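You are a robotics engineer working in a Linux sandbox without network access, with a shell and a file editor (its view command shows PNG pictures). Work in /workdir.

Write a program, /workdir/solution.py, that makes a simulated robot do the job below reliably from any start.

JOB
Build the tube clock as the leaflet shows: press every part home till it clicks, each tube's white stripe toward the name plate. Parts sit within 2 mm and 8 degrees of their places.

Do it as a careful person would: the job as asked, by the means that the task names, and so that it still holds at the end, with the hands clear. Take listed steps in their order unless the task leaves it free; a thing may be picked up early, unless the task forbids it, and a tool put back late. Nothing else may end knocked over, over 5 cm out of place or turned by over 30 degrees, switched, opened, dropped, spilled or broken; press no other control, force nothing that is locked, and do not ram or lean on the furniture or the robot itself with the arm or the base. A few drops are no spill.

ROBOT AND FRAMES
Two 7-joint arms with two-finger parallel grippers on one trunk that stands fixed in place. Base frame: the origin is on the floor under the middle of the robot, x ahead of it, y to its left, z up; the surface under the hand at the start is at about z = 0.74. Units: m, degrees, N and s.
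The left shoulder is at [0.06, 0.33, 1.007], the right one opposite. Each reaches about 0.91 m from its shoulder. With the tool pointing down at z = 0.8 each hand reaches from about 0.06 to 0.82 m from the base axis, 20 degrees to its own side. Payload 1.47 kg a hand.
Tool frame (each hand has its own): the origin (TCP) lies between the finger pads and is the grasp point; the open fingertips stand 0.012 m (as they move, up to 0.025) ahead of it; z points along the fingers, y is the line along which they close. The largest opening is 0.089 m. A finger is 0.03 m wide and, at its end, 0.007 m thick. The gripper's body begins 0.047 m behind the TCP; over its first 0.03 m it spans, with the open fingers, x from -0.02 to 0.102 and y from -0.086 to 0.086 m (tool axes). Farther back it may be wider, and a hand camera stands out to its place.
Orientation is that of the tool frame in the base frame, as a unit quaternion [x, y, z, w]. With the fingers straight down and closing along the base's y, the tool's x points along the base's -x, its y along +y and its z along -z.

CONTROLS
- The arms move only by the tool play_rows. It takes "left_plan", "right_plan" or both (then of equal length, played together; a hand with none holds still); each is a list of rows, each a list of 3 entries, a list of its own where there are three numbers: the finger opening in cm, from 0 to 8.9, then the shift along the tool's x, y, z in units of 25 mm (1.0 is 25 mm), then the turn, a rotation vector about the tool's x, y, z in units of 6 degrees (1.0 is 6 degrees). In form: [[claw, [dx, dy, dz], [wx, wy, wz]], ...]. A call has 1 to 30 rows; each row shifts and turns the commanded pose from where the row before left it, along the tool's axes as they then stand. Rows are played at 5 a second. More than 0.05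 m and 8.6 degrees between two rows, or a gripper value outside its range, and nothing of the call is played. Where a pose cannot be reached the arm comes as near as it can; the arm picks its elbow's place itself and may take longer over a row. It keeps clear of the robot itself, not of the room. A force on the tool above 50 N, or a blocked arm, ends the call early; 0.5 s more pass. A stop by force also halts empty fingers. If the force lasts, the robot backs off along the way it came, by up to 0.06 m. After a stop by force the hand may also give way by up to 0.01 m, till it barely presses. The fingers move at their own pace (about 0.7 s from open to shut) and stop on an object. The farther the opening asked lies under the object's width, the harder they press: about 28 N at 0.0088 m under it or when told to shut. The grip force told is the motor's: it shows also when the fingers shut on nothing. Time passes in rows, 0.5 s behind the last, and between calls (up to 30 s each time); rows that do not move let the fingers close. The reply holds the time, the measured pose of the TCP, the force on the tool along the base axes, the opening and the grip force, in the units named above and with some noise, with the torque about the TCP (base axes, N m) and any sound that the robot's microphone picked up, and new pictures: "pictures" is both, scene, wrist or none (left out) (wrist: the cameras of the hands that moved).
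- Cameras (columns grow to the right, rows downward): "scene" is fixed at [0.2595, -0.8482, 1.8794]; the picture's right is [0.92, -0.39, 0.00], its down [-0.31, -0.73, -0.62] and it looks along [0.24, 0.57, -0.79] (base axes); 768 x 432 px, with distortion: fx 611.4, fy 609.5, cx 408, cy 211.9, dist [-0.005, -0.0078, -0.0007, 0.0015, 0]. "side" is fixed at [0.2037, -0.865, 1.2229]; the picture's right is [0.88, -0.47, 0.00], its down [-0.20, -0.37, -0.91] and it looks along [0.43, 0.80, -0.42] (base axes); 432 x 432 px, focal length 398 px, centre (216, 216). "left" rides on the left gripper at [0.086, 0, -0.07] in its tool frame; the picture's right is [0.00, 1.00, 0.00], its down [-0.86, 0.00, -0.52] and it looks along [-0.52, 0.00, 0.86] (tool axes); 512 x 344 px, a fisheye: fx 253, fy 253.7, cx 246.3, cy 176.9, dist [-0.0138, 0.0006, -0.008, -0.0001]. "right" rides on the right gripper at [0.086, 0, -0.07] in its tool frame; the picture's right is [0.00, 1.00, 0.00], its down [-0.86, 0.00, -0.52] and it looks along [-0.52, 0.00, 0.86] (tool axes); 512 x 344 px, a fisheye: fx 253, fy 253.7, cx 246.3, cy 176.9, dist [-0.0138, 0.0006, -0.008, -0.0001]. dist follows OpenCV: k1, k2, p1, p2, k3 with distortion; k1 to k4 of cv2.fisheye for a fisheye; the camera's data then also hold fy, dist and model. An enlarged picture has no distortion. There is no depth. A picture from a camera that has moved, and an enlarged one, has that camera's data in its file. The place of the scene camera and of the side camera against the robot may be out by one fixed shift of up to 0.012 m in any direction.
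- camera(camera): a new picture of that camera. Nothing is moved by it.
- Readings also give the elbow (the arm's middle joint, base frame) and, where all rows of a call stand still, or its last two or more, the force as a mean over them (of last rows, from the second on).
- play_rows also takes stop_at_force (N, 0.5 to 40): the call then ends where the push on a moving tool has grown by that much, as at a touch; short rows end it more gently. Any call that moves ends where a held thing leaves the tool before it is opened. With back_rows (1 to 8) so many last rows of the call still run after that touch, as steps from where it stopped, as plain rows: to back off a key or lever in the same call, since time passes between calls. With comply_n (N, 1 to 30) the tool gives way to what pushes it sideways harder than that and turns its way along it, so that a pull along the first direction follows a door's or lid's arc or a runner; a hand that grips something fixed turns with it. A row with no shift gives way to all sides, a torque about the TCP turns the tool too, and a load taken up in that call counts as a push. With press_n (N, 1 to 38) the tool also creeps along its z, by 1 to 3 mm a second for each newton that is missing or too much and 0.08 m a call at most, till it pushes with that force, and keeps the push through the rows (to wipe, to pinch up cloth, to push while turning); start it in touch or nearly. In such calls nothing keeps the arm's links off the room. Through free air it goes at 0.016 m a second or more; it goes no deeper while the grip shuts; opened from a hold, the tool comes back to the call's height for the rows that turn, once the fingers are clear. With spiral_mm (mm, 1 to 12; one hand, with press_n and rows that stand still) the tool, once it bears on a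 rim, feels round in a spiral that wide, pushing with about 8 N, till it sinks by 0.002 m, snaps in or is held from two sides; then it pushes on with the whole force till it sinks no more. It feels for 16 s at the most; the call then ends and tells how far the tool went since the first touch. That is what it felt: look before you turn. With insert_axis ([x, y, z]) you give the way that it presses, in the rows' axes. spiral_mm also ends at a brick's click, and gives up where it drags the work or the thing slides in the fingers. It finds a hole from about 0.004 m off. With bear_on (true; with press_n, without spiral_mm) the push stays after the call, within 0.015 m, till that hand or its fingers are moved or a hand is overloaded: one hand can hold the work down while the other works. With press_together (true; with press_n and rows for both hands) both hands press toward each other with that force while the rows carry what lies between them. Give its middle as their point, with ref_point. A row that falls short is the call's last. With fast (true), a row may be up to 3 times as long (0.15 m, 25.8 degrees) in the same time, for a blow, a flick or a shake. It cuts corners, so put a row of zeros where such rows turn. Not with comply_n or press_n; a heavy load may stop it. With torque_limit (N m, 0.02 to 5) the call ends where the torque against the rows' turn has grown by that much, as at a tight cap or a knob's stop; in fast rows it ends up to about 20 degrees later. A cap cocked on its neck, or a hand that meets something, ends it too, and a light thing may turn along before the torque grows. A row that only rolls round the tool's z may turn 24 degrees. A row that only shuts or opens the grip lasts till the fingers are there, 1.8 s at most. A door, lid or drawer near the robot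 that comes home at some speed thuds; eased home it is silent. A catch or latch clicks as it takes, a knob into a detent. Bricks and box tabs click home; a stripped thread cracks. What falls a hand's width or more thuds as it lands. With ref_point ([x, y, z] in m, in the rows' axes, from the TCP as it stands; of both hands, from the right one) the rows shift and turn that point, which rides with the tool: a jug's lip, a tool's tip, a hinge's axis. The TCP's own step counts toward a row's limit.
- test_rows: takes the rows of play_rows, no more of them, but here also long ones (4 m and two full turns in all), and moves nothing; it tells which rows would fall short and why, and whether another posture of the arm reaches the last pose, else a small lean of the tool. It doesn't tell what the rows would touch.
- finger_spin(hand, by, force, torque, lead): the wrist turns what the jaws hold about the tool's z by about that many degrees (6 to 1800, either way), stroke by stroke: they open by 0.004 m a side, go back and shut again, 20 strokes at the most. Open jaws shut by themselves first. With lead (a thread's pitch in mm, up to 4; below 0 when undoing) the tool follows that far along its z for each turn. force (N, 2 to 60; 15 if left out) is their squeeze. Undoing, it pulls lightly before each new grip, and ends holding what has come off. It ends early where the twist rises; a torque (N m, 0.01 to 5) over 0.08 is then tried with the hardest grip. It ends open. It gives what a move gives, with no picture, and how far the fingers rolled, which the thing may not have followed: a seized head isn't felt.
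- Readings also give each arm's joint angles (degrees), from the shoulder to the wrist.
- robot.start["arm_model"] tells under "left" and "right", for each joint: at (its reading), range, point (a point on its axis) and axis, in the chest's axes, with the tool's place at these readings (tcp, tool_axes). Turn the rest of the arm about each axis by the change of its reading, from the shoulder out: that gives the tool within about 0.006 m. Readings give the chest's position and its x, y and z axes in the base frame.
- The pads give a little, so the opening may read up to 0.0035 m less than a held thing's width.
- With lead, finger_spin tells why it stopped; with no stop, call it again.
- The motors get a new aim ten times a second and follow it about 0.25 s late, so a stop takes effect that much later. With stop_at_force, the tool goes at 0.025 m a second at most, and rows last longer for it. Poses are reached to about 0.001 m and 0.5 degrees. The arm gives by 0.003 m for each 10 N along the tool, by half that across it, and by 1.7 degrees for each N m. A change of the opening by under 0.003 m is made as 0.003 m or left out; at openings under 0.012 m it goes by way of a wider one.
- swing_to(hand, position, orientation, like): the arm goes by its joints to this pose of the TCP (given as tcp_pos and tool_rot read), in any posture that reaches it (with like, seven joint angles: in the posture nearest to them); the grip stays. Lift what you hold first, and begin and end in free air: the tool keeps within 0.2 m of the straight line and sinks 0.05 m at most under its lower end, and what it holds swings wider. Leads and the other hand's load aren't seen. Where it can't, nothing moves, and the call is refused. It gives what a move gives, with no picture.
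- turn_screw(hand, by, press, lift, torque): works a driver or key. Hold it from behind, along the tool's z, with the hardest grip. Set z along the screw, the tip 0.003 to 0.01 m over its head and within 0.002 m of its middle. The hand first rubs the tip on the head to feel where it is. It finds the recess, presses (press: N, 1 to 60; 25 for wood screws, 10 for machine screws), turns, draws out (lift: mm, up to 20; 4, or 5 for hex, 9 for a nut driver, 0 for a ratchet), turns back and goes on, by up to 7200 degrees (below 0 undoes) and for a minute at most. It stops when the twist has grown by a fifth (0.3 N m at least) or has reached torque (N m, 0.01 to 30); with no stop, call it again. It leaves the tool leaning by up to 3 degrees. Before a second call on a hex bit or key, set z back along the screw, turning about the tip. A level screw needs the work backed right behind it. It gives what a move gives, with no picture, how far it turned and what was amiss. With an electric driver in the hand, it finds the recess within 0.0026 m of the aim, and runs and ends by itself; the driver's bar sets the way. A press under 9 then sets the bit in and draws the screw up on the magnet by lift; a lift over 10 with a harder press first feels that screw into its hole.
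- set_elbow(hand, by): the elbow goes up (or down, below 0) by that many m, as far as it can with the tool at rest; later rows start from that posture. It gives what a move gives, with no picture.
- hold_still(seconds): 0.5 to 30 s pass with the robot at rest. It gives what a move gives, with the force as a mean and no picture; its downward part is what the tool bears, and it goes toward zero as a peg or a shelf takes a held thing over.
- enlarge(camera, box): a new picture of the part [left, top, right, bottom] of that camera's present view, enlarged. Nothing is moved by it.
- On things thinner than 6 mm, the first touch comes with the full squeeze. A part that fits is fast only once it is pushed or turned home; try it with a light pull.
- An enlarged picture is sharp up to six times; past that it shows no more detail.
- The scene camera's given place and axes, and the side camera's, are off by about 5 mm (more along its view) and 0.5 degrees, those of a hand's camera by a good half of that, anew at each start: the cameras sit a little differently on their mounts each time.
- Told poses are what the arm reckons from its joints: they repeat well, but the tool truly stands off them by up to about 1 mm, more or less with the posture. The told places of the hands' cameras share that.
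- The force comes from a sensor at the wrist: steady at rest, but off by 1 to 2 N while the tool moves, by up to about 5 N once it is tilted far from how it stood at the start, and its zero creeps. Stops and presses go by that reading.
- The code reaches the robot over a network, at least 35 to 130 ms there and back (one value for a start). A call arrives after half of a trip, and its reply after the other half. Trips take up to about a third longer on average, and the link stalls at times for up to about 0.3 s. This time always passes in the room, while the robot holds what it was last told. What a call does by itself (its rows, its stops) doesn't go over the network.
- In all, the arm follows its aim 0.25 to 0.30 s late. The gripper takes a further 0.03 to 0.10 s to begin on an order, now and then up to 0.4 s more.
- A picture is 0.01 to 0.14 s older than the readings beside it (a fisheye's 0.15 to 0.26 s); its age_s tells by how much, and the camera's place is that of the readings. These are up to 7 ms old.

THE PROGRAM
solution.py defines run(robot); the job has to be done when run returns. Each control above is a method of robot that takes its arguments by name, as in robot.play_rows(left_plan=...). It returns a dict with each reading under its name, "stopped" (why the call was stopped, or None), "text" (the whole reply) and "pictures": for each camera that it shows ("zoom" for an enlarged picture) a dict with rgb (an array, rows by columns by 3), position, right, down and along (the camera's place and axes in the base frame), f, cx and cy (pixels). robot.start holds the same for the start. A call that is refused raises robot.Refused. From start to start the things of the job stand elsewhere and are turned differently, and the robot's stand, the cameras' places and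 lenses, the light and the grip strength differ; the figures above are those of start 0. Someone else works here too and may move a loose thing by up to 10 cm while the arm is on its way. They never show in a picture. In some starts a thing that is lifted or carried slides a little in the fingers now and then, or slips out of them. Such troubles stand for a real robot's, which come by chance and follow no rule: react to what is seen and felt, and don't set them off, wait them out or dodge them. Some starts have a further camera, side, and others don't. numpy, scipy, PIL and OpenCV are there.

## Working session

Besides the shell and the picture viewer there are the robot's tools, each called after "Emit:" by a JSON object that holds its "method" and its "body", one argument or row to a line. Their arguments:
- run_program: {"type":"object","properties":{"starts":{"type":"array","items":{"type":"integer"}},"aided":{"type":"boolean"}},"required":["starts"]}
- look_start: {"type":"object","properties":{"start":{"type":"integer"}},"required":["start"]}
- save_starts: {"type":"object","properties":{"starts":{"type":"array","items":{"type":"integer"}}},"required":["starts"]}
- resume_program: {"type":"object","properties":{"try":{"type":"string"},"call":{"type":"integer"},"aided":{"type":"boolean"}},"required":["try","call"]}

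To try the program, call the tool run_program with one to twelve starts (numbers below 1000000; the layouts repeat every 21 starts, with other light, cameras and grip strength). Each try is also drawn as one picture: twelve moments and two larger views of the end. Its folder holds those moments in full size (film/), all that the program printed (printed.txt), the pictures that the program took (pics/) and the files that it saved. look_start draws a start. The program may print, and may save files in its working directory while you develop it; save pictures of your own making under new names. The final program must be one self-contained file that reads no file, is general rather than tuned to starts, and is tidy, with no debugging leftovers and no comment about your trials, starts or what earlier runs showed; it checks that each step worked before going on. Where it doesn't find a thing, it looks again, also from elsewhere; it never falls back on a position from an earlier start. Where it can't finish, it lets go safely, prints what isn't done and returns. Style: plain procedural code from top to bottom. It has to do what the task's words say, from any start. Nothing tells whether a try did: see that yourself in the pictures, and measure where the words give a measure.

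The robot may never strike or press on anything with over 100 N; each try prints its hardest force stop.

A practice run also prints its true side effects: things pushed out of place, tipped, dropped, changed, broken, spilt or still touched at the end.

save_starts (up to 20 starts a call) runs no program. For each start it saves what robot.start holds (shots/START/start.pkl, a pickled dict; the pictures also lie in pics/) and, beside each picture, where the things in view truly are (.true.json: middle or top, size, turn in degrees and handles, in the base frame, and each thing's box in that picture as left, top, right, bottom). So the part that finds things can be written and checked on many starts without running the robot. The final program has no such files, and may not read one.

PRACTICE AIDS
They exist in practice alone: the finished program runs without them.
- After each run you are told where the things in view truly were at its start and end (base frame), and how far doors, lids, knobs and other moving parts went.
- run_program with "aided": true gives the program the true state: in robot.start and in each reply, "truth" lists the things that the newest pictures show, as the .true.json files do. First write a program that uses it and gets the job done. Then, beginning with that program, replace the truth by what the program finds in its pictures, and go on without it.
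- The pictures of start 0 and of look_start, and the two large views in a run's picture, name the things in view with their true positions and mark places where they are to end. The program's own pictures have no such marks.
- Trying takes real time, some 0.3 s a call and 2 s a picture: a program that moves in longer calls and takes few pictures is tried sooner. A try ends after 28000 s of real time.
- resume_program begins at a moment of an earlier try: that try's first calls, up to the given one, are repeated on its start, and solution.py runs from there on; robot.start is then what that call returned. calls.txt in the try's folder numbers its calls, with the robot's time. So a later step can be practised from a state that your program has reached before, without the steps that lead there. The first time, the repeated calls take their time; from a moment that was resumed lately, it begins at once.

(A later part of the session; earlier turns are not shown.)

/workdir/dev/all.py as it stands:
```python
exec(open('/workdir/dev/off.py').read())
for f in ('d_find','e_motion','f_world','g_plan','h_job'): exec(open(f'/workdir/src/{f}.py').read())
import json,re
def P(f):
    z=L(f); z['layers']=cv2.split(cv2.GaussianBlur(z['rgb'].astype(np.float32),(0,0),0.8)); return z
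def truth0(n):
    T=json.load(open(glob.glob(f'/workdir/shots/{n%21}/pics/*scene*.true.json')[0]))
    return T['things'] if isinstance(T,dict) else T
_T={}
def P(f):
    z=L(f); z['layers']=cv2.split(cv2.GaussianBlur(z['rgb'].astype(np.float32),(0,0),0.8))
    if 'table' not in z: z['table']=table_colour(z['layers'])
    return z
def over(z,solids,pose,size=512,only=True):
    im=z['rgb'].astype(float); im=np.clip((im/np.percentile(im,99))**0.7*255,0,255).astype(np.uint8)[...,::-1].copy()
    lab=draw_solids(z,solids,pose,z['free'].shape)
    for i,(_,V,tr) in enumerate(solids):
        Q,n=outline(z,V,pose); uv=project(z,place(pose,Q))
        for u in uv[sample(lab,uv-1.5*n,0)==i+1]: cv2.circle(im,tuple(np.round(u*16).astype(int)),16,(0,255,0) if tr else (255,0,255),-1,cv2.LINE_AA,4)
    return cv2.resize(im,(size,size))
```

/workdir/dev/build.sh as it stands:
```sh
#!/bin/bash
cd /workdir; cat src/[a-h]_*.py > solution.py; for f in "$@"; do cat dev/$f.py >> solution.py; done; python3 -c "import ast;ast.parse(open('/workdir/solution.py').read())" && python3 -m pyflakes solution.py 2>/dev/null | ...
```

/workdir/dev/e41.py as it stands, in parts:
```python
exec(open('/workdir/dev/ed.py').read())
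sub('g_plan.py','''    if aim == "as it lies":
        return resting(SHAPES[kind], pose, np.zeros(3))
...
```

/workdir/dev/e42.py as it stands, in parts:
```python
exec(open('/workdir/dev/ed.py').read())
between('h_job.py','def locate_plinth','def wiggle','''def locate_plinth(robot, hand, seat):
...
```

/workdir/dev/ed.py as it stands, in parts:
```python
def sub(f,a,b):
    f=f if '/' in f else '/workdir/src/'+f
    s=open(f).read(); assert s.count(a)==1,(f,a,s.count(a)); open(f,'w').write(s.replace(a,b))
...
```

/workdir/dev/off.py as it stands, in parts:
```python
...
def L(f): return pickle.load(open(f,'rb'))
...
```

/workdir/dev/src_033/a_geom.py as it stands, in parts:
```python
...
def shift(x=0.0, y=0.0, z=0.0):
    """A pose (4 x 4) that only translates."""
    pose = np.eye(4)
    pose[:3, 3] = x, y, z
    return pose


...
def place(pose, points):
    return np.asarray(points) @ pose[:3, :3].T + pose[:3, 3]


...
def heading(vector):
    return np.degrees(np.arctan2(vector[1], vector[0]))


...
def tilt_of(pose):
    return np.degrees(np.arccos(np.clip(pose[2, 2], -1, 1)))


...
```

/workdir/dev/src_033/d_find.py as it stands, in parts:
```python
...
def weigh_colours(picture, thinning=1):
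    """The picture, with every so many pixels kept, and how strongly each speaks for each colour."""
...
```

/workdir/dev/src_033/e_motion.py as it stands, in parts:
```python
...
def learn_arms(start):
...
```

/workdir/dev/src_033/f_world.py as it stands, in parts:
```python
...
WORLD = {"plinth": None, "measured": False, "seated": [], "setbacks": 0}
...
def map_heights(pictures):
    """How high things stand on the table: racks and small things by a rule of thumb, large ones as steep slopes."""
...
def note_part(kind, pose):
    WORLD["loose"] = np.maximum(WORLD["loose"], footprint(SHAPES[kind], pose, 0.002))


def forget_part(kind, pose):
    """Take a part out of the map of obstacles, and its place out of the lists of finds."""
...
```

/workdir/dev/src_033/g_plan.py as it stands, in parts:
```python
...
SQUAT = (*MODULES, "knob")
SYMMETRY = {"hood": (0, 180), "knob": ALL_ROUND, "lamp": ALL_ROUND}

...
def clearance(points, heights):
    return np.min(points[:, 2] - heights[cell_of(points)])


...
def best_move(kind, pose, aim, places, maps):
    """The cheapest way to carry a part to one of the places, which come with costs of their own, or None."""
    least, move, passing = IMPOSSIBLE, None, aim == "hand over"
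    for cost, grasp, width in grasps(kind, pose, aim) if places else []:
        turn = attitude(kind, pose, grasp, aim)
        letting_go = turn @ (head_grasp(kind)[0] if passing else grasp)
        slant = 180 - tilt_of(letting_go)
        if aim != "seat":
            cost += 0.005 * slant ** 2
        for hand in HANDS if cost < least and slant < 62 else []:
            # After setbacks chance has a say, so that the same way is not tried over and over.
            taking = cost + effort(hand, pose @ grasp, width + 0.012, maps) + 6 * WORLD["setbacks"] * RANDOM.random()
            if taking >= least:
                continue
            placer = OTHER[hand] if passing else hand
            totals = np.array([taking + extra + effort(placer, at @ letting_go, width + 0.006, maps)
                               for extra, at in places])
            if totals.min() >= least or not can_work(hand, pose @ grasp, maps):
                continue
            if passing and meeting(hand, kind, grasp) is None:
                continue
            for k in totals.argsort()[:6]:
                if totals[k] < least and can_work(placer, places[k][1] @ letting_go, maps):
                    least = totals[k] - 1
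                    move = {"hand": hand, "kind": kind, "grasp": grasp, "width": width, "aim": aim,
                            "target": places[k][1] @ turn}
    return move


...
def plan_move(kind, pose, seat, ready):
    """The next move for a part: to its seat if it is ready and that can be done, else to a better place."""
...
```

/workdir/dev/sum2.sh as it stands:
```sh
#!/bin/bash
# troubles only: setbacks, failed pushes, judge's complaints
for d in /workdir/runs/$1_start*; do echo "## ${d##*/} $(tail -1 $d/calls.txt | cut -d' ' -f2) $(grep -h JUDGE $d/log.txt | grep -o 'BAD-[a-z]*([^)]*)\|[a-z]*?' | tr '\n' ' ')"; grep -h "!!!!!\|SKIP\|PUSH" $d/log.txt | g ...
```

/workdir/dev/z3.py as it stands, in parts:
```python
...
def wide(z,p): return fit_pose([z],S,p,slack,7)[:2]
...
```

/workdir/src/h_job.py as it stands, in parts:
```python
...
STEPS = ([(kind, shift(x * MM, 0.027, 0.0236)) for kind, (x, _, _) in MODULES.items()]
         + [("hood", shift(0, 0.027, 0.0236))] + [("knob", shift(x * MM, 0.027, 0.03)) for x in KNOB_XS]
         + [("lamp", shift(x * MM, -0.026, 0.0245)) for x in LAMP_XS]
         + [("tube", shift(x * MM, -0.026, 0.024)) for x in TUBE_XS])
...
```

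View /workdir/v/a.png

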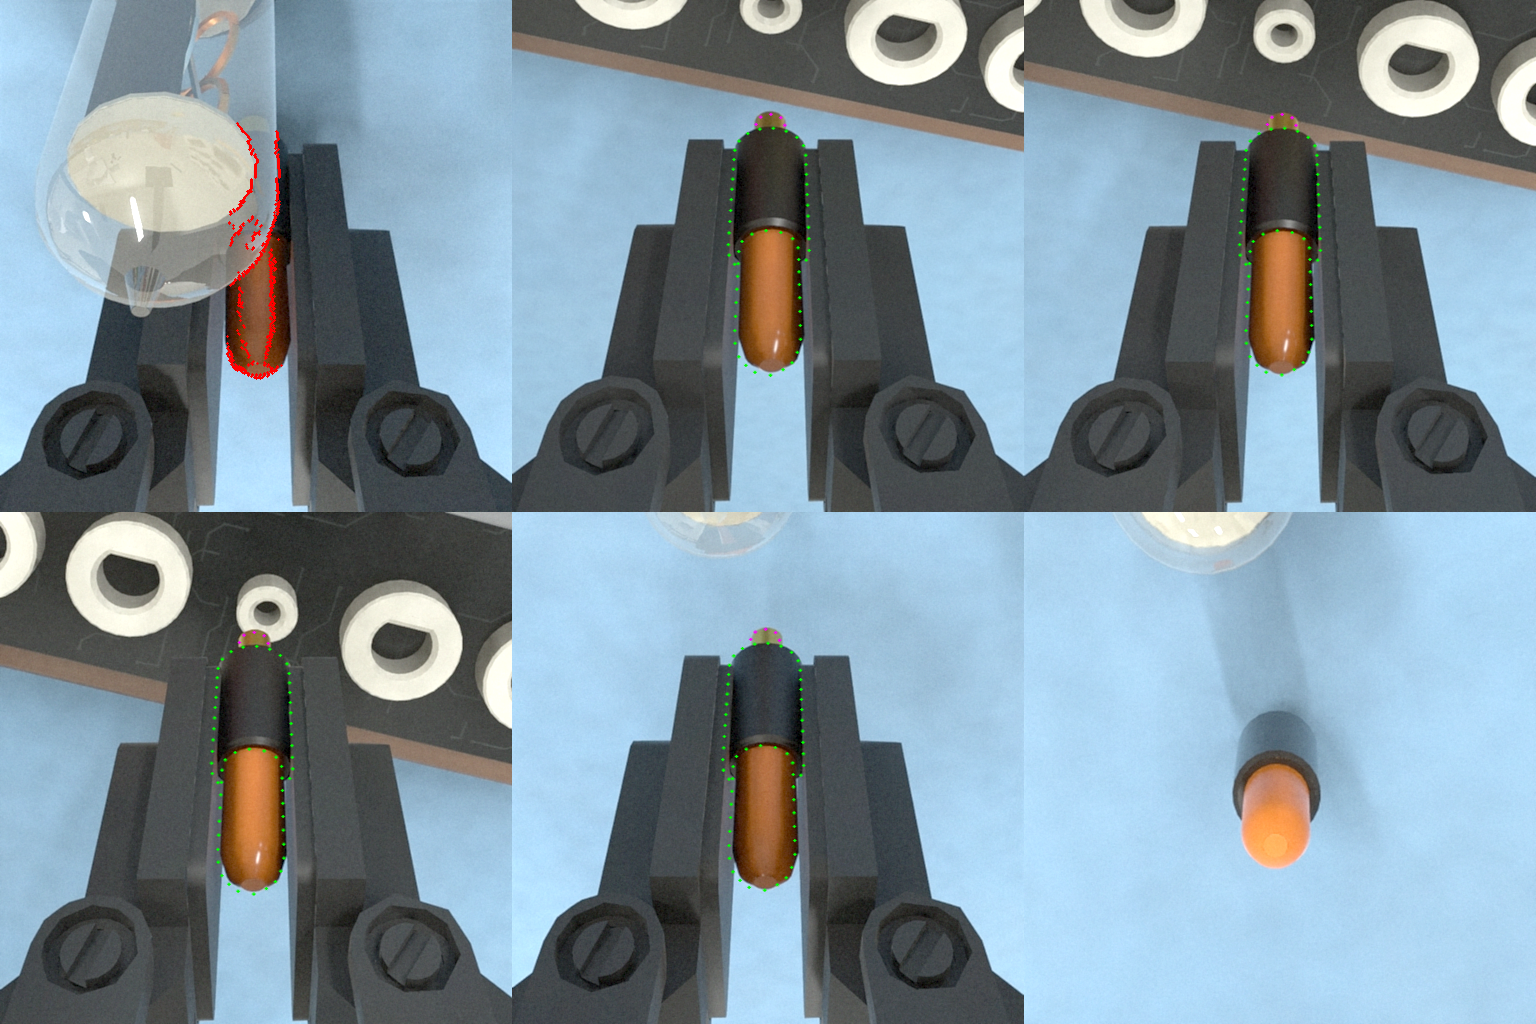

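```bash
cd /workdir; cat > dev/e43.py <<'EOF'
exec(open('/workdir/dev/ed.py').read())
sub('g_plan.py','''SYMMETRY = {''','''# The hand camera's line of sight to a part in the fingers.
SIGHT = np.linspace([0.02, 0, 0.005], [0.086, 0, -0.07], 20)
SYMMETRY = {''')
sub('g_plan.py','''        if aim != "seat":
            cost += 0.005 * slant ** 2
''','''        if aim != "seat":
            cost += 0.005 * slant ** 2
        if clearance(place(pose @ grasp, SIGHT), maps[2][1]) < 0:
            cost += 15
''')
EOF
python3 dev/e43.py
cat > dev/q3.py <<'EOF'
exec(open('/workdir/dev/all.py').read())
d='/workdir/runs/035_start115'
learn_arms(pickle.load(open('/workdir/shots/10/start.pkl','rb')))
z=L(glob.glob(d+'/060_*')[0]); WORLD.update(plinth=z['plinth'],seated=z['seated'],setbacks=0)
ws=sorted(glob.glob(d+'/*wide.pkl'))[:8]
map_heights([weigh_colours(P(f)) for f in ws]); WORLD['finds']={}
for x,y in ((0.52,-0.269),(0.588,-0.396),(0.653,-0.071)): note_part('tube',shift(x,y,0.74))
pose=shift(0.5149,-0.308,0.74); forget_part('lamp',pose)
m=plan_move('lamp',pose,WORLD['plinth']@STEPS[8][1],True)
t=pose@m['grasp']; print(m['hand'],m['aim'],'camera heading',heading(t[:3,0]),'slant',180-tilt_of(t))
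EOF
python3 dev/q3.py
```

```text
right seat camera heading -105.0 slant 5.0
```

```bash
cd /workdir; dev/build.sh log judge; awk 'length>120{print FILENAME": "FNR}' src/*.py
```

```text
1669 solution.py
```

Emit:
{"method": "run_program", "body": {
  "starts": [115,116,117,118,119,120,121,122,123,124,125,126],
  "aided": true
}}

```text
start 115: the program ran to its end; ended at 936 s after 622 calls; force stops 0; side effects: none; picture: runs/036_start115/film.png
truly, at the start (base frame, m): clock plinth middle [0.47, -0.061, 0.76], turned -170.0 degrees; logic module middle [0.598, 0.084, 0.748], turned 1.0 degrees; timer module middle [0.738, 0.11, 0.748], turned -50.0 degrees; power module middle [0.451, 0.123, 0.75], turned -110.0 degrees; buzzer module middle [0.614, 0.382, 0.749], turned -139.0 degrees; smoked hood middle [0.438, -0.35, 0.753], turned -84.0 degrees; brass knob middle [0.842, 0.152, 0.748], turned 149.0 degrees; brass knob middle [0.579, -0.182, 0.748], turned -44.0 degrees; dot lamp middle [0.744, 0.181, 0.762], turned 60.0 degrees; dot lamp middle [0.515, -0.308, 0.762], turned 38.0 degrees; glow tube middle [0.691, 0.028, 0.771], turned 15.0 degrees; glow tube middle [0.49, 0.327, 0.771], turned -40.0 degrees; glow tube middle [0.618, 0.151, 0.771], turned 76.0 degrees; glow tube middle [0.653, -0.071, 0.771], turned 87.0 degrees; glow tube middle [0.588, -0.396, 0.771], turned -126.0 degrees; glow tube middle [0.52, -0.269, 0.771], turned 26.0 degrees
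truly, at the end (base frame, m): clock plinth middle [0.469, -0.061, 0.76], turned -171.0 degrees; logic module middle [0.527, -0.078, 0.772], turned -171.0 degrees; timer module middle [0.483, -0.085, 0.772], turned -170.0 degrees; power module middle [0.444, -0.092, 0.773], turned -170.0 degrees; buzzer module middle [0.408, -0.098, 0.772], turned -171.0 degrees; smoked hood middle [0.474, -0.087, 0.777], turned 10.0 degrees; brass knob middle [0.367, -0.105, 0.777], turned 161.0 degrees; brass knob middle [0.58, -0.069, 0.777], turned -113.0 degrees; dot lamp middle [0.507, -0.027, 0.786], turned 121.0 degrees; dot lamp middle [0.422, -0.042, 0.786], turned -110.0 degrees; glow tube middle [0.395, -0.046, 0.795], turned -171.0 degrees; glow tube middle [0.365, -0.051, 0.795], turned -170.0 degrees; glow tube middle [0.45, -0.037, 0.795], turned -171.0 degrees; glow tube middle [0.535, -0.023, 0.795], turned -169.0 degrees; glow tube middle [0.564, -0.018, 0.795], turned -170.0 degrees; glow tube middle [0.48, -0.032, 0.795], turned -171.0 degrees
The clock is built.

start 116: the program ran to its end; ended at 1112 s after 674 calls; force stops 0; side effects: none; picture: runs/036_start116/film.png
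truly, at the start (base frame, m): clock plinth middle [0.529, -0.078, 0.76], turned 54.0 degrees; logic module middle [0.445, 0.406, 0.748], turned -79.0 degrees; timer module middle [0.524, 0.187, 0.748], turned 138.0 degrees; power module middle [0.573, 0.332, 0.75], turned -44.0 degrees; buzzer module middle [0.747, 0.182, 0.749], turned -27.0 degrees; smoked hood middle [0.447, -0.372, 0.753], turned 12.0 degrees; brass knob middle [0.584, 0.132, 0.748], turned -121.0 degrees; brass knob middle [0.742, -0.017, 0.748], turned 11.0 degrees; dot lamp middle [0.756, 0.062, 0.762], turned 106.0 degrees; dot lamp middle [0.612, -0.313, 0.762], turned 76.0 degrees; glow tube middle [0.423, 0.222, 0.771], turned -131.0 degrees; glow tube middle [0.722, 0.275, 0.771], turned 177.0 degrees; glow tube middle [0.469, 0.145, 0.771], turned 103.0 degrees; glow tube middle [0.713, -0.153, 0.771], turned -14.0 degrees; glow tube middle [0.548, -0.269, 0.771], turned 57.0 degrees; glow tube middle [0.732, -0.221, 0.771], turned 167.0 degrees
truly, at the end (base frame, m): clock plinth middle [0.528, -0.078, 0.76], turned 54.0 degrees; logic module middle [0.475, -0.106, 0.772], turned 54.0 degrees; timer module middle [0.501, -0.071, 0.772], turned 54.0 degrees; power module middle [0.525, -0.038, 0.773], turned 54.0 degrees; buzzer module middle [0.546, -0.009, 0.772], turned 55.0 degrees; smoked hood middle [0.507, -0.062, 0.777], turned -126.0 degrees; brass knob middle [0.443, -0.15, 0.777], turned -107.0 degrees; brass knob middle [0.57, 0.025, 0.777], turned 27.0 degrees; dot lamp middle [0.575, -0.059, 0.786], turned 62.0 degrees; dot lamp middle [0.524, -0.128, 0.786], turned 123.0 degrees; glow tube middle [0.592, -0.036, 0.795], turned 53.0 degrees; glow tube middle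 [0.508, -0.151, 0.795], turned 55.0 degrees; glow tube middle [0.609, -0.012, 0.795], turned 54.0 degrees; glow tube middle [0.541, -0.106, 0.795], turned 54.0 degrees; glow tube middle [0.559, -0.081, 0.795], turned 53.0 degrees; glow tube middle [0.49, -0.175, 0.795], turned 54.0 degrees
The clock is built.

start 117: the program ran to its end; ended at 1274 s after 769 calls; force stops 0; side effects: none; picture: runs/036_start117/film.png
truly, at the start (base frame, m): clock plinth middle [0.53, -0.056, 0.76], turned -85.0 degrees; logic module middle [0.739, -0.067, 0.748], turned -45.0 degrees; timer module middle [0.585, 0.328, 0.748], turned -174.0 degrees; power module middle [0.418, 0.126, 0.75], turned -154.0 degrees; buzzer module middle [0.558, 0.279, 0.749], turned 160.0 degrees; smoked hood middle [0.506, -0.411, 0.753], turned 170.0 degrees; brass knob middle [0.56, -0.316, 0.748], turned -178.0 degrees; brass knob middle [0.732, 0.116, 0.748], turned 116.0 degrees; dot lamp middle [0.553, 0.423, 0.762], turned 133.0 degrees; dot lamp middle [0.439, -0.306, 0.762], turned 44.0 degrees; glow tube middle [0.863, 0.34, 0.771], turned -134.0 degrees; glow tube middle [0.509, 0.163, 0.771], turned 77.0 degrees; glow tube middle [0.827, 0.199, 0.771], turned 118.0 degrees; glow tube middle [0.749, -0.393, 0.771], turned -29.0 degrees; glow tube middle [0.674, 0.042, 0.771], turned 75.0 degrees; glow tube middle [0.659, -0.436, 0.771], turned 123.0 degrees
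truly, at the end (base frame, m): clock plinth middle [0.529, -0.056, 0.76], turned -85.0 degrees; logic module middle [0.55, 0.0, 0.772], turned -85.0 degrees; timer module middle [0.554, -0.044, 0.772], turned -85.0 degrees; power module middle [0.558, -0.084, 0.773], turned -84.0 degrees; buzzer module middle [0.561, -0.12, 0.772], turned -84.0 degrees; smoked hood middle [0.555, -0.054, 0.777], turned -85.0 degrees; brass knob middle [0.565, -0.162, 0.777], turned -124.0 degrees; brass knob middle [0.545, 0.054, 0.777], turned -156.0 degrees; dot lamp middle [0.498, -0.016, 0.786], turned -152.0 degrees; dot lamp middle [0.506, -0.102, 0.786], turned 4.0 degrees; glow tube middle [0.509, -0.13, 0.795], turned -84.0 degrees; glow tube middle [0.512, -0.159, 0.795], turned -83.0 degrees; glow tube middle [0.493, 0.042, 0.795], turned -85.0 degrees; glow tube middle [0.496, 0.012, 0.795], turned -84.0 degrees; glow tube middle [0.501, -0.044, 0.795], turned -85.0 degrees; glow tube middle [0.504, -0.074, 0.795], turned -85.0 degrees
Setback: the fingers did not get the buzzer
The clock is built.

start 118: the program ran to its end; ended at 1014 s after 653 calls; force stops 0; side effects: none; picture: runs/036_start118/film.png
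truly, at the start (base frame, m): clock plinth middle [0.448, 0.057, 0.76], turned -61.0 degrees; logic module middle [0.477, 0.373, 0.748], turned 68.0 degrees; timer module middle [0.511, 0.524, 0.748], turned 7.0 degrees; power module middle [0.746, 0.419, 0.75], turned -27.0 degrees; buzzer module middle [0.732, 0.142, 0.749], turned -10.0 degrees; smoked hood middle [0.583, -0.205, 0.753], turned -79.0 degrees; brass knob middle [0.751, -0.259, 0.748], turned -160.0 degrees; brass knob middle [0.455, 0.238, 0.748], turned 168.0 degrees; dot lamp middle [0.747, 0.184, 0.762], turned -128.0 degrees; dot lamp middle [0.462, -0.266, 0.762], turned 106.0 degrees; glow tube middle [0.633, 0.193, 0.771], turned -82.0 degrees; glow tube middle [0.638, 0.498, 0.771], turned -72.0 degrees; glow tube middle [0.684, 0.162, 0.771], turned 36.0 degrees; glow tube middle [0.76, -0.051, 0.771], turned -34.0 degrees; glow tube middle [0.592, 0.186, 0.771], turned -4.0 degrees; glow tube middle [0.516, -0.118, 0.771], turned 59.0 degrees
truly, at the end (base frame, m): clock plinth middle [0.446, 0.056, 0.76], turned -61.0 degrees; logic module middle [0.443, 0.116, 0.772], turned -61.0 degrees; timer module middle [0.464, 0.078, 0.772], turned -60.0 degrees; power module middle [0.483, 0.043, 0.773], turned -61.0 degrees; buzzer module middle [0.501, 0.011, 0.772], turned -62.0 degrees; smoked hood middle [0.469, 0.069, 0.777], turned -61.0 degrees; brass knob middle [0.417, 0.164, 0.777], turned -11.0 degrees; brass knob middle [0.521, -0.026, 0.777], turned 125.0 degrees; dot lamp middle [0.402, 0.081, 0.786], turned 57.0 degrees; dot lamp middle [0.443, 0.006, 0.786], turned 91.0 degrees; glow tube middle [0.43, 0.03, 0.795], turned -61.0 degrees; glow tube middle [0.415, 0.057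, 0.795], turned -62.0 degrees; glow tube middle [0.374, 0.132, 0.795], turned -61.0 degrees; glow tube middle [0.471, -0.045, 0.795], turned -64.0 degrees; glow tube middle [0.457, -0.019, 0.795], turned -61.0 degrees; glow tube middle [0.388, 0.106, 0.795], turned -59.0 degrees
The clock is built.

start 119: the program ran to its end; ended at 1171 s after 701 calls; force stops 0; side effects: none; picture: runs/036_start119/film.png
truly, at the start (base frame, m): clock plinth middle [0.458, -0.03, 0.76], turned 177.0 degrees; logic module middle [0.566, 0.361, 0.748], turned 164.0 degrees; timer module middle [0.804, 0.257, 0.748], turned -97.0 degrees; power module middle [0.531, 0.118, 0.75], turned -168.0 degrees; buzzer module middle [0.571, 0.275, 0.749], turned 174.0 degrees; smoked hood middle [0.553, -0.253, 0.753], turned -92.0 degrees; brass knob middle [0.644, 0.034, 0.748], turned 5.0 degrees; brass knob middle [0.465, -0.347, 0.748], turned 131.0 degrees; dot lamp middle [0.621, 0.388, 0.762], turned -50.0 degrees; dot lamp middle [0.775, -0.099, 0.762], turned -135.0 degrees; glow tube middle [0.67, 0.367, 0.771], turned 31.0 degrees; glow tube middle [0.741, 0.166, 0.771], turned 148.0 degrees; glow tube middle [0.618, 0.076, 0.771], turned -80.0 degrees; glow tube middle [0.727, -0.411, 0.771], turned -19.0 degrees; glow tube middle [0.553, -0.409, 0.771], turned 98.0 degrees; glow tube middle [0.385, -0.192, 0.771], turned -13.0 degrees
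truly, at the end (base frame, m): clock plinth middle [0.457, -0.03, 0.76], turned 177.0 degrees; logic module middle [0.509, -0.06, 0.772], turned 177.0 degrees; timer module middle [0.465, -0.057, 0.772], turned 177.0 degrees; power module middle [0.426, -0.055, 0.773], turned 177.0 degrees; buzzer module middle [0.39, -0.053, 0.772], turned 177.0 degrees; smoked hood middle [0.456, -0.056, 0.777], turned -3.0 degrees; brass knob middle [0.563, -0.063, 0.777], turned 24.0 degrees; brass knob middle [0.348, -0.05, 0.777], turned 26.0 degrees; dot lamp middle [0.502, -0.006, 0.786], turned -118.0 degrees; dot lamp middle [0.416, -0.001, 0.786], turned -18.0 degrees; glow tube middle [0.559, -0.01, 0.795], turned 177.0 degrees; glow tube middle [0.53, -0.008, 0.795], turned 178.0 degrees; glow tube middle [0.388, 0.001, 0.795], turned 177.0 degrees; glow tube middle [0.474, -0.004, 0.795], turned 177.0 degrees; glow tube middle [0.444, -0.003, 0.795], turned 177.0 degrees; glow tube middle [0.358, 0.002, 0.795], turned 177.0 degrees
Setback: the fingers did not get the buzzer
The clock is built.

start 120: the program ran to its end; ended at 1058 s after 662 calls; force stops 0; side effects: none; picture: runs/036_start120/film.png
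truly, at the start (base frame, m): clock plinth middle [0.455, -0.088, 0.76], turned -178.0 degrees; logic module middle [0.72, -0.033, 0.748], turned 10.0 degrees; timer module middle [0.517, 0.024, 0.748], turned -36.0 degrees; power module middle [0.448, 0.121, 0.75], turned -178.0 degrees; buzzer module middle [0.763, 0.331, 0.749], turned 131.0 degrees; smoked hood middle [0.442, -0.348, 0.753], turned -36.0 degrees; brass knob middle [0.835, -0.317, 0.748], turned 32.0 degrees; brass knob middle [0.652, -0.075, 0.748], turned -2.0 degrees; dot lamp middle [0.686, 0.222, 0.745], turned 78.0 degrees; dot lamp middle [0.724, -0.279, 0.762], turned 163.0 degrees; glow tube middle [0.465, 0.274, 0.771], turned -163.0 degrees; glow tube middle [0.509, 0.411, 0.771], turned -34.0 degrees; glow tube middle [0.694, 0.069, 0.771], turned 140.0 degrees; glow tube middle [0.809, -0.395, 0.771], turned -8.0 degrees; glow tube middle [0.624, -0.212, 0.771], turned -51.0 degrees; glow tube middle [0.543, -0.213, 0.771], turned 170.0 degrees
truly, at the end (base frame, m): clock plinth middle [0.453, -0.089, 0.76], turned -178.0 degrees; logic module middle [0.508, -0.113, 0.772], turned -178.0 degrees; timer module middle [0.464, -0.115, 0.772], turned -177.0 degrees; power module middle [0.424, -0.116, 0.773], turned -178.0 degrees; buzzer module middle [0.388, -0.117, 0.772], turned -178.0 degrees; smoked hood middle [0.454, -0.115, 0.777], turned 2.0 degrees; brass knob middle [0.346, -0.119, 0.777], turned -169.0 degrees; brass knob middle [0.562, -0.111, 0.777], turned -26.0 degrees; dot lamp middle [0.496, -0.061, 0.786], turned 11.0 degrees; dot lamp middle [0.41, -0.064, 0.786], turned -99.0 degrees; glow tube middle [0.352, -0.066, 0.795], turned -177.0 degrees; glow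 tube middle [0.382, -0.065, 0.795], turned -178.0 degrees; glow tube middle [0.553, -0.059, 0.795], turned -178.0 degrees; glow tube middle [0.438, -0.063, 0.795], turned -178.0 degrees; glow tube middle [0.468, -0.062, 0.795], turned -177.0 degrees; glow tube middle [0.524, -0.06, 0.795], turned 179.0 degrees
The clock is built.

start 121: the program ran to its end; ended at 1484 s after 890 calls; force stops 0; side effects: none; picture: runs/036_start121/film.png
truly, at the start (base frame, m): clock plinth middle [0.476, -0.107, 0.76], turned 74.0 degrees; logic module middle [0.788, 0.249, 0.748], turned -28.0 degrees; timer module middle [0.424, 0.225, 0.748], turned -88.0 degrees; power module middle [0.645, 0.027, 0.75], turned 158.0 degrees; buzzer module middle [0.398, 0.097, 0.749], turned -10.0 degrees; smoked hood middle [0.578, -0.381, 0.753], turned -91.0 degrees; brass knob middle [0.647, -0.048, 0.748], turned -143.0 degrees; brass knob middle [0.395, -0.28, 0.748], turned 177.0 degrees; dot lamp middle [0.558, 0.059, 0.762], turned 9.0 degrees; dot lamp middle [0.499, -0.469, 0.762], turned -165.0 degrees; glow tube middle [0.592, 0.317, 0.771], turned -115.0 degrees; glow tube middle [0.617, -0.099, 0.771], turned -143.0 degrees; glow tube middle [0.736, -0.135, 0.771], turned -119.0 degrees; glow tube middle [0.775, -0.412, 0.771], turned 56.0 degrees; glow tube middle [0.634, -0.572, 0.771], turned 19.0 degrees; glow tube middle [0.831, -0.318, 0.771], turned 142.0 degrees
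truly, at the end (base frame, m): clock plinth middle [0.475, -0.107, 0.76], turned 73.0 degrees; logic module middle [0.434, -0.151, 0.772], turned 73.0 degrees; timer module middle [0.447, -0.109, 0.772], turned 73.0 degrees; power module middle [0.459, -0.071, 0.773], turned 73.0 degrees; buzzer module middle [0.469, -0.036, 0.772], turned 74.0 degrees; smoked hood middle [0.45, -0.099, 0.777], turned -107.0 degrees; brass knob middle [0.418, -0.203, 0.777], turned 84.0 degrees; brass knob middle [0.481, 0.004, 0.777], turned 86.0 degrees; dot lamp middle [0.488, -0.156, 0.786], turned 82.0 degrees; dot lamp middle [0.513, -0.074, 0.786], turned -24.0 degrees; glow tube middle [0.496, -0.129, 0.795], turned 73.0 degrees; glow tube middle [0.521, -0.047, 0.795], turned 73.0 degrees; glow tube middle [0.53, -0.018, 0.795], turned 73.0 degrees; glow tube middle [0.48, -0.183, 0.795], turned 72.0 degrees; glow tube middle [0.471, -0.212, 0.795], turned 73.0 degrees; glow tube middle [0.505, -0.1, 0.795], turned 73.0 degrees
Setback: the fingers did not get the timer
Setback: no knob is where it was seen
Setback: no knob is where it was seen
The clock is built.

start 122: the program ran to its end; ended at 1150 s after 685 calls; force stops 0; side effects: none; picture: runs/036_start122/film.png
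truly, at the start (base frame, m): clock plinth middle [0.589, -0.08, 0.76], turned -90.0 degrees; logic module middle [0.435, 0.318, 0.748], turned 125.0 degrees; timer module middle [0.864, 0.172, 0.748], turned 39.0 degrees; power module middle [0.549, 0.16, 0.75], turned -176.0 degrees; buzzer module middle [0.517, 0.099, 0.749], turned 23.0 degrees; smoked hood middle [0.47, -0.411, 0.753], turned 13.0 degrees; brass knob middle [0.432, -0.179, 0.748], turned 14.0 degrees; brass knob middle [0.694, -0.206, 0.748], turned -146.0 degrees; dot lamp middle [0.763, 0.184, 0.762], turned -61.0 degrees; dot lamp middle [0.778, -0.008, 0.762], turned -178.0 degrees; glow tube middle [0.688, 0.056, 0.771], turned 12.0 degrees; glow tube middle [0.663, 0.325, 0.771], turned 12.0 degrees; glow tube middle [0.566, 0.358, 0.771], turned -136.0 degrees; glow tube middle [0.6, -0.402, 0.771], turned -120.0 degrees; glow tube middle [0.48, -0.106, 0.771], turned -8.0 degrees; glow tube middle [0.5, -0.196, 0.771], turned 107.0 degrees
truly, at the end (base frame, m): clock plinth middle [0.588, -0.08, 0.76], turned -90.0 degrees; logic module middle [0.615, -0.026, 0.772], turned -90.0 degrees; timer module middle [0.614, -0.071, 0.772], turned -90.0 degrees; power module middle [0.614, -0.11, 0.773], turned -90.0 degrees; buzzer module middle [0.614, -0.146, 0.772], turned -91.0 degrees; smoked hood middle [0.614, -0.08, 0.777], turned 90.0 degrees; brass knob middle [0.615, 0.028, 0.777], turned 79.0 degrees; brass knob middle [0.614, -0.188, 0.777], turned -68.0 degrees; dot lamp middle [0.562, -0.037, 0.786], turned 160.0 degrees; dot lamp middle [0.561, -0.123, 0.786], turned -36.0 degrees; glow tube middle [0.562, 0.021, 0.795], turned -90.0 degrees; glow tube middle [0.562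, -0.009, 0.795], turned -90.0 degrees; glow tube middle [0.561, -0.151, 0.795], turned -91.0 degrees; glow tube middle [0.561, -0.065, 0.795], turned -90.0 degrees; glow tube middle [0.561, -0.181, 0.795], turned -90.0 degrees; glow tube middle [0.561, -0.095, 0.795], turned -90.0 degrees
Setback: the fingers did not get the power
The clock is built.

start 123: the program ran to its end; ended at 986 s after 629 calls; force stops 0; side effects: none; picture: runs/036_start123/film.png
truly, at the start (base frame, m): clock plinth middle [0.513, -0.033, 0.76], turned 74.0 degrees; logic module middle [0.547, 0.351, 0.748], turned 15.0 degrees; timer module middle [0.585, 0.177, 0.748], turned 133.0 degrees; power module middle [0.663, -0.062, 0.75], turned 101.0 degrees; buzzer module middle [0.539, 0.215, 0.749], turned 91.0 degrees; smoked hood middle [0.496, -0.419, 0.753], turned 84.0 degrees; brass knob middle [0.729, 0.315, 0.748], turned -5.0 degrees; brass knob middle [0.62, -0.221, 0.748], turned 153.0 degrees; dot lamp middle [0.767, 0.157, 0.762], turned -63.0 degrees; dot lamp middle [0.67, -0.414, 0.764], turned 14.0 degrees; glow tube middle [0.633, 0.397, 0.771], turned -107.0 degrees; glow tube middle [0.43, 0.202, 0.771], turned 1.0 degrees; glow tube middle [0.639, 0.033, 0.771], turned 69.0 degrees; glow tube middle [0.751, -0.328, 0.771], turned 175.0 degrees; glow tube middle [0.703, 0.023, 0.771], turned 24.0 degrees; glow tube middle [0.716, -0.173, 0.771], turned -40.0 degrees
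truly, at the end (base frame, m): clock plinth middle [0.513, -0.033, 0.76], turned 74.0 degrees; logic module middle [0.473, -0.078, 0.772], turned 74.0 degrees; timer module middle [0.485, -0.036, 0.772], turned 74.0 degrees; power module middle [0.496, 0.002, 0.773], turned 74.0 degrees; buzzer module middle [0.505, 0.037, 0.772], turned 75.0 degrees; smoked hood middle [0.488, -0.026, 0.777], turned 74.0 degrees; brass knob middle [0.458, -0.13, 0.777], turned 64.0 degrees; brass knob middle [0.517, 0.078, 0.777], turned 16.0 degrees; dot lamp middle [0.55, 0.001, 0.786], turned -96.0 degrees; dot lamp middle [0.527, -0.082, 0.786], turned -110.0 degrees; glow tube middle [0.511, -0.138, 0.795], turned 74.0 degrees; glow tube middle [0.566, 0.057, 0.795], turned 76.0 degrees; glow tube middle [0.535, -0.055, 0.795], turned 74.0 degrees; glow tube middle [0.543, -0.026, 0.795], turned 74.0 degrees; glow tube middle [0.519, -0.109, 0.795], turned 70.0 degrees; glow tube middle [0.558, 0.028, 0.795], turned 75.0 degrees
The clock is built.

start 124: the program ran to its end; ended at 1145 s after 706 calls; force stops 0; side effects: none; picture: runs/036_start124/film.png
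truly, at the start (base frame, m): clock plinth middle [0.562, -0.102, 0.76], turned 85.0 degrees; logic module middle [0.769, 0.232, 0.748], turned -67.0 degrees; timer module middle [0.447, 0.231, 0.748], turned -155.0 degrees; power module middle [0.444, 0.09, 0.75], turned -110.0 degrees; buzzer module middle [0.603, 0.209, 0.749], turned -129.0 degrees; smoked hood middle [0.743, -0.224, 0.753], turned -86.0 degrees; brass knob middle [0.424, -0.229, 0.748], turned 145.0 degrees; brass knob middle [0.788, -0.345, 0.748], turned 128.0 degrees; dot lamp middle [0.743, 0.055, 0.762], turned 101.0 degrees; dot lamp middle [0.512, -0.321, 0.762], turned -40.0 degrees; glow tube middle [0.606, 0.259, 0.771], turned -120.0 degrees; glow tube middle [0.662, -0.147, 0.771], turned 75.0 degrees; glow tube middle [0.705, 0.033, 0.771], turned 127.0 degrees; glow tube middle [0.493, -0.484, 0.771], turned -100.0 degrees; glow tube middle [0.493, -0.272, 0.771], turned -112.0 degrees; glow tube middle [0.901, -0.343, 0.771], turned 30.0 degrees
truly, at the end (base frame, m): clock plinth middle [0.56, -0.102, 0.76], turned 85.0 degrees; logic module middle [0.529, -0.154, 0.772], turned 85.0 degrees; timer module middle [0.534, -0.11, 0.772], turned 84.0 degrees; power module middle [0.537, -0.07, 0.773], turned 85.0 degrees; buzzer module middle [0.54, -0.034, 0.772], turned 85.0 degrees; smoked hood middle [0.534, -0.1, 0.777], turned -95.0 degrees; brass knob middle [0.525, -0.208, 0.777], turned -43.0 degrees; brass knob middle [0.544, 0.008, 0.777], turned -124.0 degrees; dot lamp middle [0.583, -0.148, 0.786], turned 75.0 degrees; dot lamp middle [0.591, -0.062, 0.786], turned 91.0 degrees; glow tube middle [0.589, -0.09, 0.795], turned 85.0 degrees; glow tube middle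 [0.581, -0.176, 0.795], turned 86.0 degrees; glow tube middle [0.578, -0.205, 0.795], turned 85.0 degrees; glow tube middle [0.594, -0.034, 0.795], turned 85.0 degrees; glow tube middle [0.596, -0.004, 0.795], turned 84.0 degrees; glow tube middle [0.586, -0.12, 0.795], turned 84.0 degrees
The clock is built.

start 125: the program ran to its end; ended at 1336 s after 788 calls; force stops 0; side effects: none; picture: runs/036_start125/film.png
truly, at the start (base frame, m): clock plinth middle [0.449, -0.077, 0.76], turned -22.0 degrees; logic module middle [0.415, 0.065, 0.748], turned -161.0 degrees; timer module middle [0.607, 0.383, 0.748], turned -141.0 degrees; power module middle [0.772, 0.214, 0.75], turned -87.0 degrees; buzzer module middle [0.647, 0.041, 0.749], turned 105.0 degrees; smoked hood middle [0.515, -0.385, 0.753], turned 58.0 degrees; brass knob middle [0.635, -0.1, 0.748], turned -29.0 degrees; brass knob middle [0.554, -0.244, 0.748], turned 80.0 degrees; dot lamp middle [0.764, 0.379, 0.762], turned -93.0 degrees; dot lamp middle [0.732, -0.207, 0.762], turned -158.0 degrees; glow tube middle [0.595, 0.197, 0.771], turned 78.0 degrees; glow tube middle [0.487, 0.332, 0.771], turned 148.0 degrees; glow tube middle [0.589, 0.102, 0.771], turned 12.0 degrees; glow tube middle [0.665, -0.146, 0.771], turned -23.0 degrees; glow tube middle [0.742, -0.423, 0.771], turned 141.0 degrees; glow tube middle [0.729, -0.155, 0.771], turned 54.0 degrees
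truly, at the end (base frame, m): clock plinth middle [0.448, -0.079, 0.76], turned -22.0 degrees; logic module middle [0.407, -0.035, 0.772], turned -22.0 degrees; timer module middle [0.448, -0.051, 0.772], turned -21.0 degrees; power module middle [0.485, -0.065, 0.774], turned -21.0 degrees; buzzer module middle [0.518, -0.079, 0.772], turned -21.0 degrees; smoked hood middle [0.457, -0.054, 0.777], turned -22.0 degrees; brass knob middle [0.558, -0.094, 0.777], turned -152.0 degrees; brass knob middle [0.357, -0.015, 0.777], turned 73.0 degrees; dot lamp middle [0.478, -0.12, 0.786], turned 157.0 degrees; dot lamp middle [0.398, -0.088, 0.786], turned 101.0 degrees; glow tube middle [0.424, -0.098, 0.795], turned -19.0 degrees; glow tube middle [0.532, -0.141, 0.795], turned -23.0 degrees; glow tube middle [0.504, -0.13, 0.795], turned -20.0 degrees; glow tube middle [0.452, -0.109, 0.795], turned -21.0 degrees; glow tube middle [0.372, -0.078, 0.795], turned -21.0 degrees; glow tube middle [0.344, -0.067, 0.795], turned -23.0 degrees
Setback: no buzzer is where it was seen
Setback: the fingers did not get the buzzer
The clock is built.

start 126: the program ran to its end; ended at 1062 s after 636 calls; force stops 0; side effects: none; picture: runs/036_start126/film.png
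truly, at the start (base frame, m): clock plinth middle [0.509, -0.105, 0.76], turned 171.0 degrees; logic module middle [0.586, 0.33, 0.748], turned 147.0 degrees; timer module middle [0.495, 0.333, 0.748], turned -121.0 degrees; power module middle [0.576, 0.217, 0.75], turned 42.0 degrees; buzzer module middle [0.646, 0.057, 0.749], turned -125.0 degrees; smoked hood middle [0.537, -0.404, 0.753], turned 123.0 degrees; brass knob middle [0.805, 0.215, 0.748], turned 93.0 degrees; brass knob middle [0.577, 0.026, 0.748], turned -66.0 degrees; dot lamp middle [0.751, 0.018, 0.762], turned 46.0 degrees; dot lamp middle [0.695, -0.495, 0.762], turned 112.0 degrees; glow tube middle [0.747, 0.193, 0.771], turned 167.0 degrees; glow tube middle [0.6, 0.157, 0.771], turned 21.0 degrees; glow tube middle [0.724, -0.157, 0.771], turned 3.0 degrees; glow tube middle [0.777, -0.327, 0.771], turned -5.0 degrees; glow tube middle [0.748, -0.27, 0.771], turned -137.0 degrees; glow tube middle [0.602, -0.228, 0.771], turned 122.0 degrees
truly, at the end (base frame, m): clock plinth middle [0.508, -0.106, 0.76], turned 171.0 degrees; logic module middle [0.557, -0.14, 0.772], turned 171.0 degrees; timer module middle [0.514, -0.133, 0.772], turned 171.0 degrees; power module middle [0.474, -0.127, 0.773], turned 171.0 degrees; buzzer module middle [0.439, -0.121, 0.772], turned 172.0 degrees; smoked hood middle [0.504, -0.131, 0.777], turned 171.0 degrees; brass knob middle [0.397, -0.115, 0.777], turned -71.0 degrees; brass knob middle [0.611, -0.148, 0.777], turned 72.0 degrees; dot lamp middle [0.47, -0.072, 0.786], turned 140.0 degrees; dot lamp middle [0.555, -0.086, 0.786], turned -81.0 degrees; glow tube middle [0.497, -0.077, 0.795], turned 171.0 degrees; glow tube middle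 [0.412, -0.063, 0.795], turned 171.0 degrees; glow tube middle [0.442, -0.068, 0.795], turned 171.0 degrees; glow tube middle [0.527, -0.081, 0.795], turned 170.0 degrees; glow tube middle [0.582, -0.09, 0.795], turned 171.0 degrees; glow tube middle [0.612, -0.094, 0.795], turned 171.0 degrees
The clock is built.
```

```bash
cd /workdir; dev/sum2.sh 036; grep -h "search knob\|===== knob\|!!!!\|ident\|PLAN\|PUSH" runs/036_start121/log.txt | awk '$1>380 && $1<1000 || /search/' | cut -c1-210; echo; grep -h "search buzz\|=====\|!!!!\|ident\|PLAN\|PUSH" runs/036_start125/log.txt | awk '$1<520' | cut -c1-200
```

```text
## 036_start115 935.7 
## 036_start116 1111.8 
 211.5 PUSH timer r 8:5.5 16:3.9 w16:3.7 w16:3.6 2:5.0
## 036_start117 1274.2 
 239.9 !!!!! Setback('the fingers did not get the buzzer')
## 036_start118 1013.6 
## 036_start119 1171.4 
 304.2 !!!!! Setback('the fingers did not get the buzzer')
## 036_start120 1057.9 
## 036_start121 1484.2 
 131.9 !!!!! Setback('the fingers did not get the timer')
 571.5 !!!!! Setback('no knob is where it was seen')
 685.2 !!!!! Setback('no knob is where it was seen')
## 036_start122 1149.8 
 375.6 !!!!! Setback('the fingers did not get the power')
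## 036_start123 986.1 
## 036_start124 1145.4 
 539.3 PUSH knob r 8:10.3 w9:10.3 w9:10.1 2:10.3
## 036_start125 1335.6 
 163.8 PUSH timer l 8:5.7 16:5.6 w16:5.4 w16:5.3 2:5.3
 285.3 !!!!! Setback('no buzzer is where it was seen')
 430.2 !!!!! Setback('the fingers did not get the buzzer')
## 036_start126 1061.7 
  81.2  search knob 0.96(0.650,-0.046) 0.84(0.654,0.028) 0.36(0.400,0.102) -0.35(0.679,0.258) -1.10(0.782,-0.409) -1.22(0.595,0.323) -1.34(0.806,0.243)
 166.1  search knob 0.98(0.649,-0.048) 0.87(0.654,0.024) 0.30(0.400,0.099) -1.09(0.782,-0.411) -1.15(0.742,-0.134) -1.17(0.616,-0.098) -1.37(0.780,0.257)
 417.7   PUSH buzzer r  8:5.5(1.3,0.1) 16:4.4(0.4,0.1) w16:-1.1(0.2,-0.1)snap 2:-1.0(0.2,-0.1)
 430.7   ident 1.30 #46 [645.85  27.42 740.  ] yaw 157 tilt 0
 430.7  PLAN power left slant 0 w17 seat grasp [-6.    1.5  34.19] 0.2s
 470.2   PUSH power l  8:5.7(-0.3,-0.5) 16:5.6(-0.1,-0.6) w16:-0.2(0.6,-0.7)snap 2:-0.2(0.7,-0.6)
 484.2   ident 0.91 #51 [ 579.01 -380.72  740.  ] yaw 89 tilt 0
 484.2  PLAN hood right slant 0 w40 seat grasp [ 0.    0.   28.89] 0.2s
 519.1   PUSH hood r  8:1.2(0.2,0.1) 20:0.2(0.2,0.4)snap 2:0.2(0.2,0.4)
 521.9 ===== knob -0.108
 528.7   ident 1.63 #56 [646.43 -47.61 740.  ] yaw 11 tilt 0
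 528.7  PLAN knob right slant 0 w22 seat grasp [-0.    0.   27.38] 0.9s
 568.7   PUSH knob r  8:0.9(0.8,-0.3) 20:-1.6(0.9,-0.2)snap 2:-1.7(0.8,0.3)
 571.5 ===== knob 0.108
 571.5 !!!!! Setback('no knob is where it was seen')
 606.8  search knob -0.37(0.679,0.254) -1.07(0.572,0.298) -1.09(0.782,-0.411) -1.14(0.742,-0.136) -1.15(0.836,-0.317) -1.19(0.615,-0.098)
 606.8 ===== knob 0.108
 635.3   ident -0.19 #69 [688.97 231.2  740.  ] yaw -10 tilt 0
 642.5   ident 0.24 #70 [675.52 233.63 750.95] yaw -158 tilt 90
 653.2   ident -1.65 #71 [549.2 275.2 740. ] yaw 3 tilt 0
 662.9   ident -0.96 #72 [ 776.4  -414.08  755.  ] yaw -45 tilt 180
 669.8   ident -0.83 #73 [ 738.21 -136.02  740.  ] yaw -2 tilt 0
 677.8   ident -1.14 #74 [ 830.22 -318.43  740.  ] yaw 4 tilt 0
 685.2   ident -0.98 #75 [ 614.83 -100.02  740.  ] yaw 3 tilt 0
 685.2 !!!!! Setback('no knob is where it was seen')
 774.5  search knob 0.75(0.396,-0.279) -1.15(0.782,-0.409) -1.15(0.741,-0.131) -1.16(0.631,-0.576) -1.16(0.596,0.315) -1.21(0.616,-0.095)
 774.5 ===== knob 0.108
 798.2   ident 0.10 #90 [ 395.27 -279.83  740.  ] yaw -9 tilt 0
 807.4   ident 0.82 #91 [ 395.32 -279.97  740.  ] yaw 0 tilt 0
 807.4  PLAN knob right slant 5 w22 seat grasp [-9.87  2.65 28.35] 1.2s
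 851.5   PUSH knob r  8:1.0(0.7,-0.2) 20:-1.4(1.2,-0.1)snap 2:-1.4(1.1,0.2)
 863.6   ident 1.31 #96 [559.3   59.13 740.  ] yaw 0 tilt 0
 863.6  PLAN lamp right slant 5 w11 seat grasp [-1.92 -7.17 35.47] 3.5s
 906.9   PUSH lamp r  8:0.5(0.1,-0.4) 20:-0.8(0.1,-0.1)snap 2:-0.6(-0.1,-0.0)
 917.8   ident 1.23 #101 [ 499.23 -468.69  740.  ] yaw -8 tilt 0
 917.8  PLAN lamp right slant 0 w11 seat grasp [-0.    0.   34.75] 1.9s
 955.6   PUSH lamp r  8:0.7(0.1,-0.4) 20:-0.3(0.2,0.0)snap 2:-0.3(0.2,-0.0)
 969.1   ident 1.04 #106 [ 633.59 -572.19  740.  ] yaw 8 tilt 0
 969.1  PLAN tube right slant 0 w18 seat grasp [-0.   0.  53.9] 0.4s

  80.0  search buzzer -0.45(0.672,-0.358) -0.51(0.648,0.043) -0.57(0.674,0.182) -0.61(0.564,-0.248) -0.86(0.781,0.218) -0.92(0.647,-0.103)
  80.0 ===== timer -0.01
 116.6   ident 1.18 #15 [607.47 383.08 740.  ] yaw -141 tilt 0
 116.6  PLAN timer left slant 0 w18 seat grasp [-2.   1.8 34. ] 0.3s
 163.8   PUSH timer l  8:5.7(1.7,-0.5) 16:5.6(1.9,-0.5) w16:5.4(1.5,-0.2) w16:5.3(1.5,-0.2) 2:5.3(-1.1,0.2)
 186.2   PUSH timer l  8:5.1(0.2,0.2) 16:4.8(0.1,0.1) w16:-0.4(-0.1,0.4)snap 2:-0.3(-0.2,0.5)
 189.0 ===== logic -0.054
 195.0   ident 1.13 #22 [415.7  65.3 740. ] yaw -161 tilt 0
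 195.0  PLAN logic left slant 0 w17 seat grasp [-7.    1.6  33.99] 0.2s
 235.2   PUSH logic l  8:5.7(0.7,-0.2) 16:5.3(0.6,-0.2) w16:-0.0(0.1,-0.1)snap 2:0.2(-0.1,0.0)
 238.0 ===== buzzer 0.066
 246.9   ident 0.38 #27 [ 668.67 -348.57  752.71] yaw -4 tilt 108
 255.3   ident 0.19 #28 [ 666.03 -367.1   757.3 ] yaw -64 tilt 180
 269.2   ident -0.51 #29 [647.4   40.49 740.  ] yaw 104 tilt 0
 275.1   ident -0.38 #30 [699.53 198.58 753.76] yaw -95 tilt 120
 285.3   ident 0.25 #31 [ 559.66 -243.22  752.71] yaw -2 tilt 108
 285.3 !!!!! Setback('no buzzer is where it was seen')
 323.1  search buzzer -0.06(0.559,-0.244 t180) -0.12(0.673,-0.362 t180) -0.26(0.774,0.223 t180) -0.44(0.524,-0.070 t180) -0.47(0.649,0.042) -0.78(0.636,-0.101 t180)
 323.1 ===== buzzer 0.066
 357.8   ident 0.26 #40 [ 559.51 -244.18  752.71] yaw -170 tilt 108
 365.2   ident 0.18 #41 [ 556.55 -241.81  759.77] yaw 163 tilt 165
 378.0   ident 0.31 #42 [ 668.69 -345.76  752.71] yaw 178 tilt 108
 386.4   ident 0.31 #43 [ 664.43 -367.03  758.24] yaw -35 tilt 159
 386.4  PLAN buzzer right slant 20 w29 as it lies [ 0.47 -0.27] tilt 180 grasp [ -3.    14.99 -20.71] 132.7s
 430.2 !!!!! Setback('the fingers did not get the buzzer')
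 515.6  search buzzer -0.06(0.558,-0.244 t180) -0.19(0.674,0.176 t180) -0.29(0.649,0.041) -0.35(0.674,-0.357 t180) -0.37(0.774,0.223 t180) -0.95(0.638,-0.099 t180)
 515.6 ===== buzzer 0.066
```

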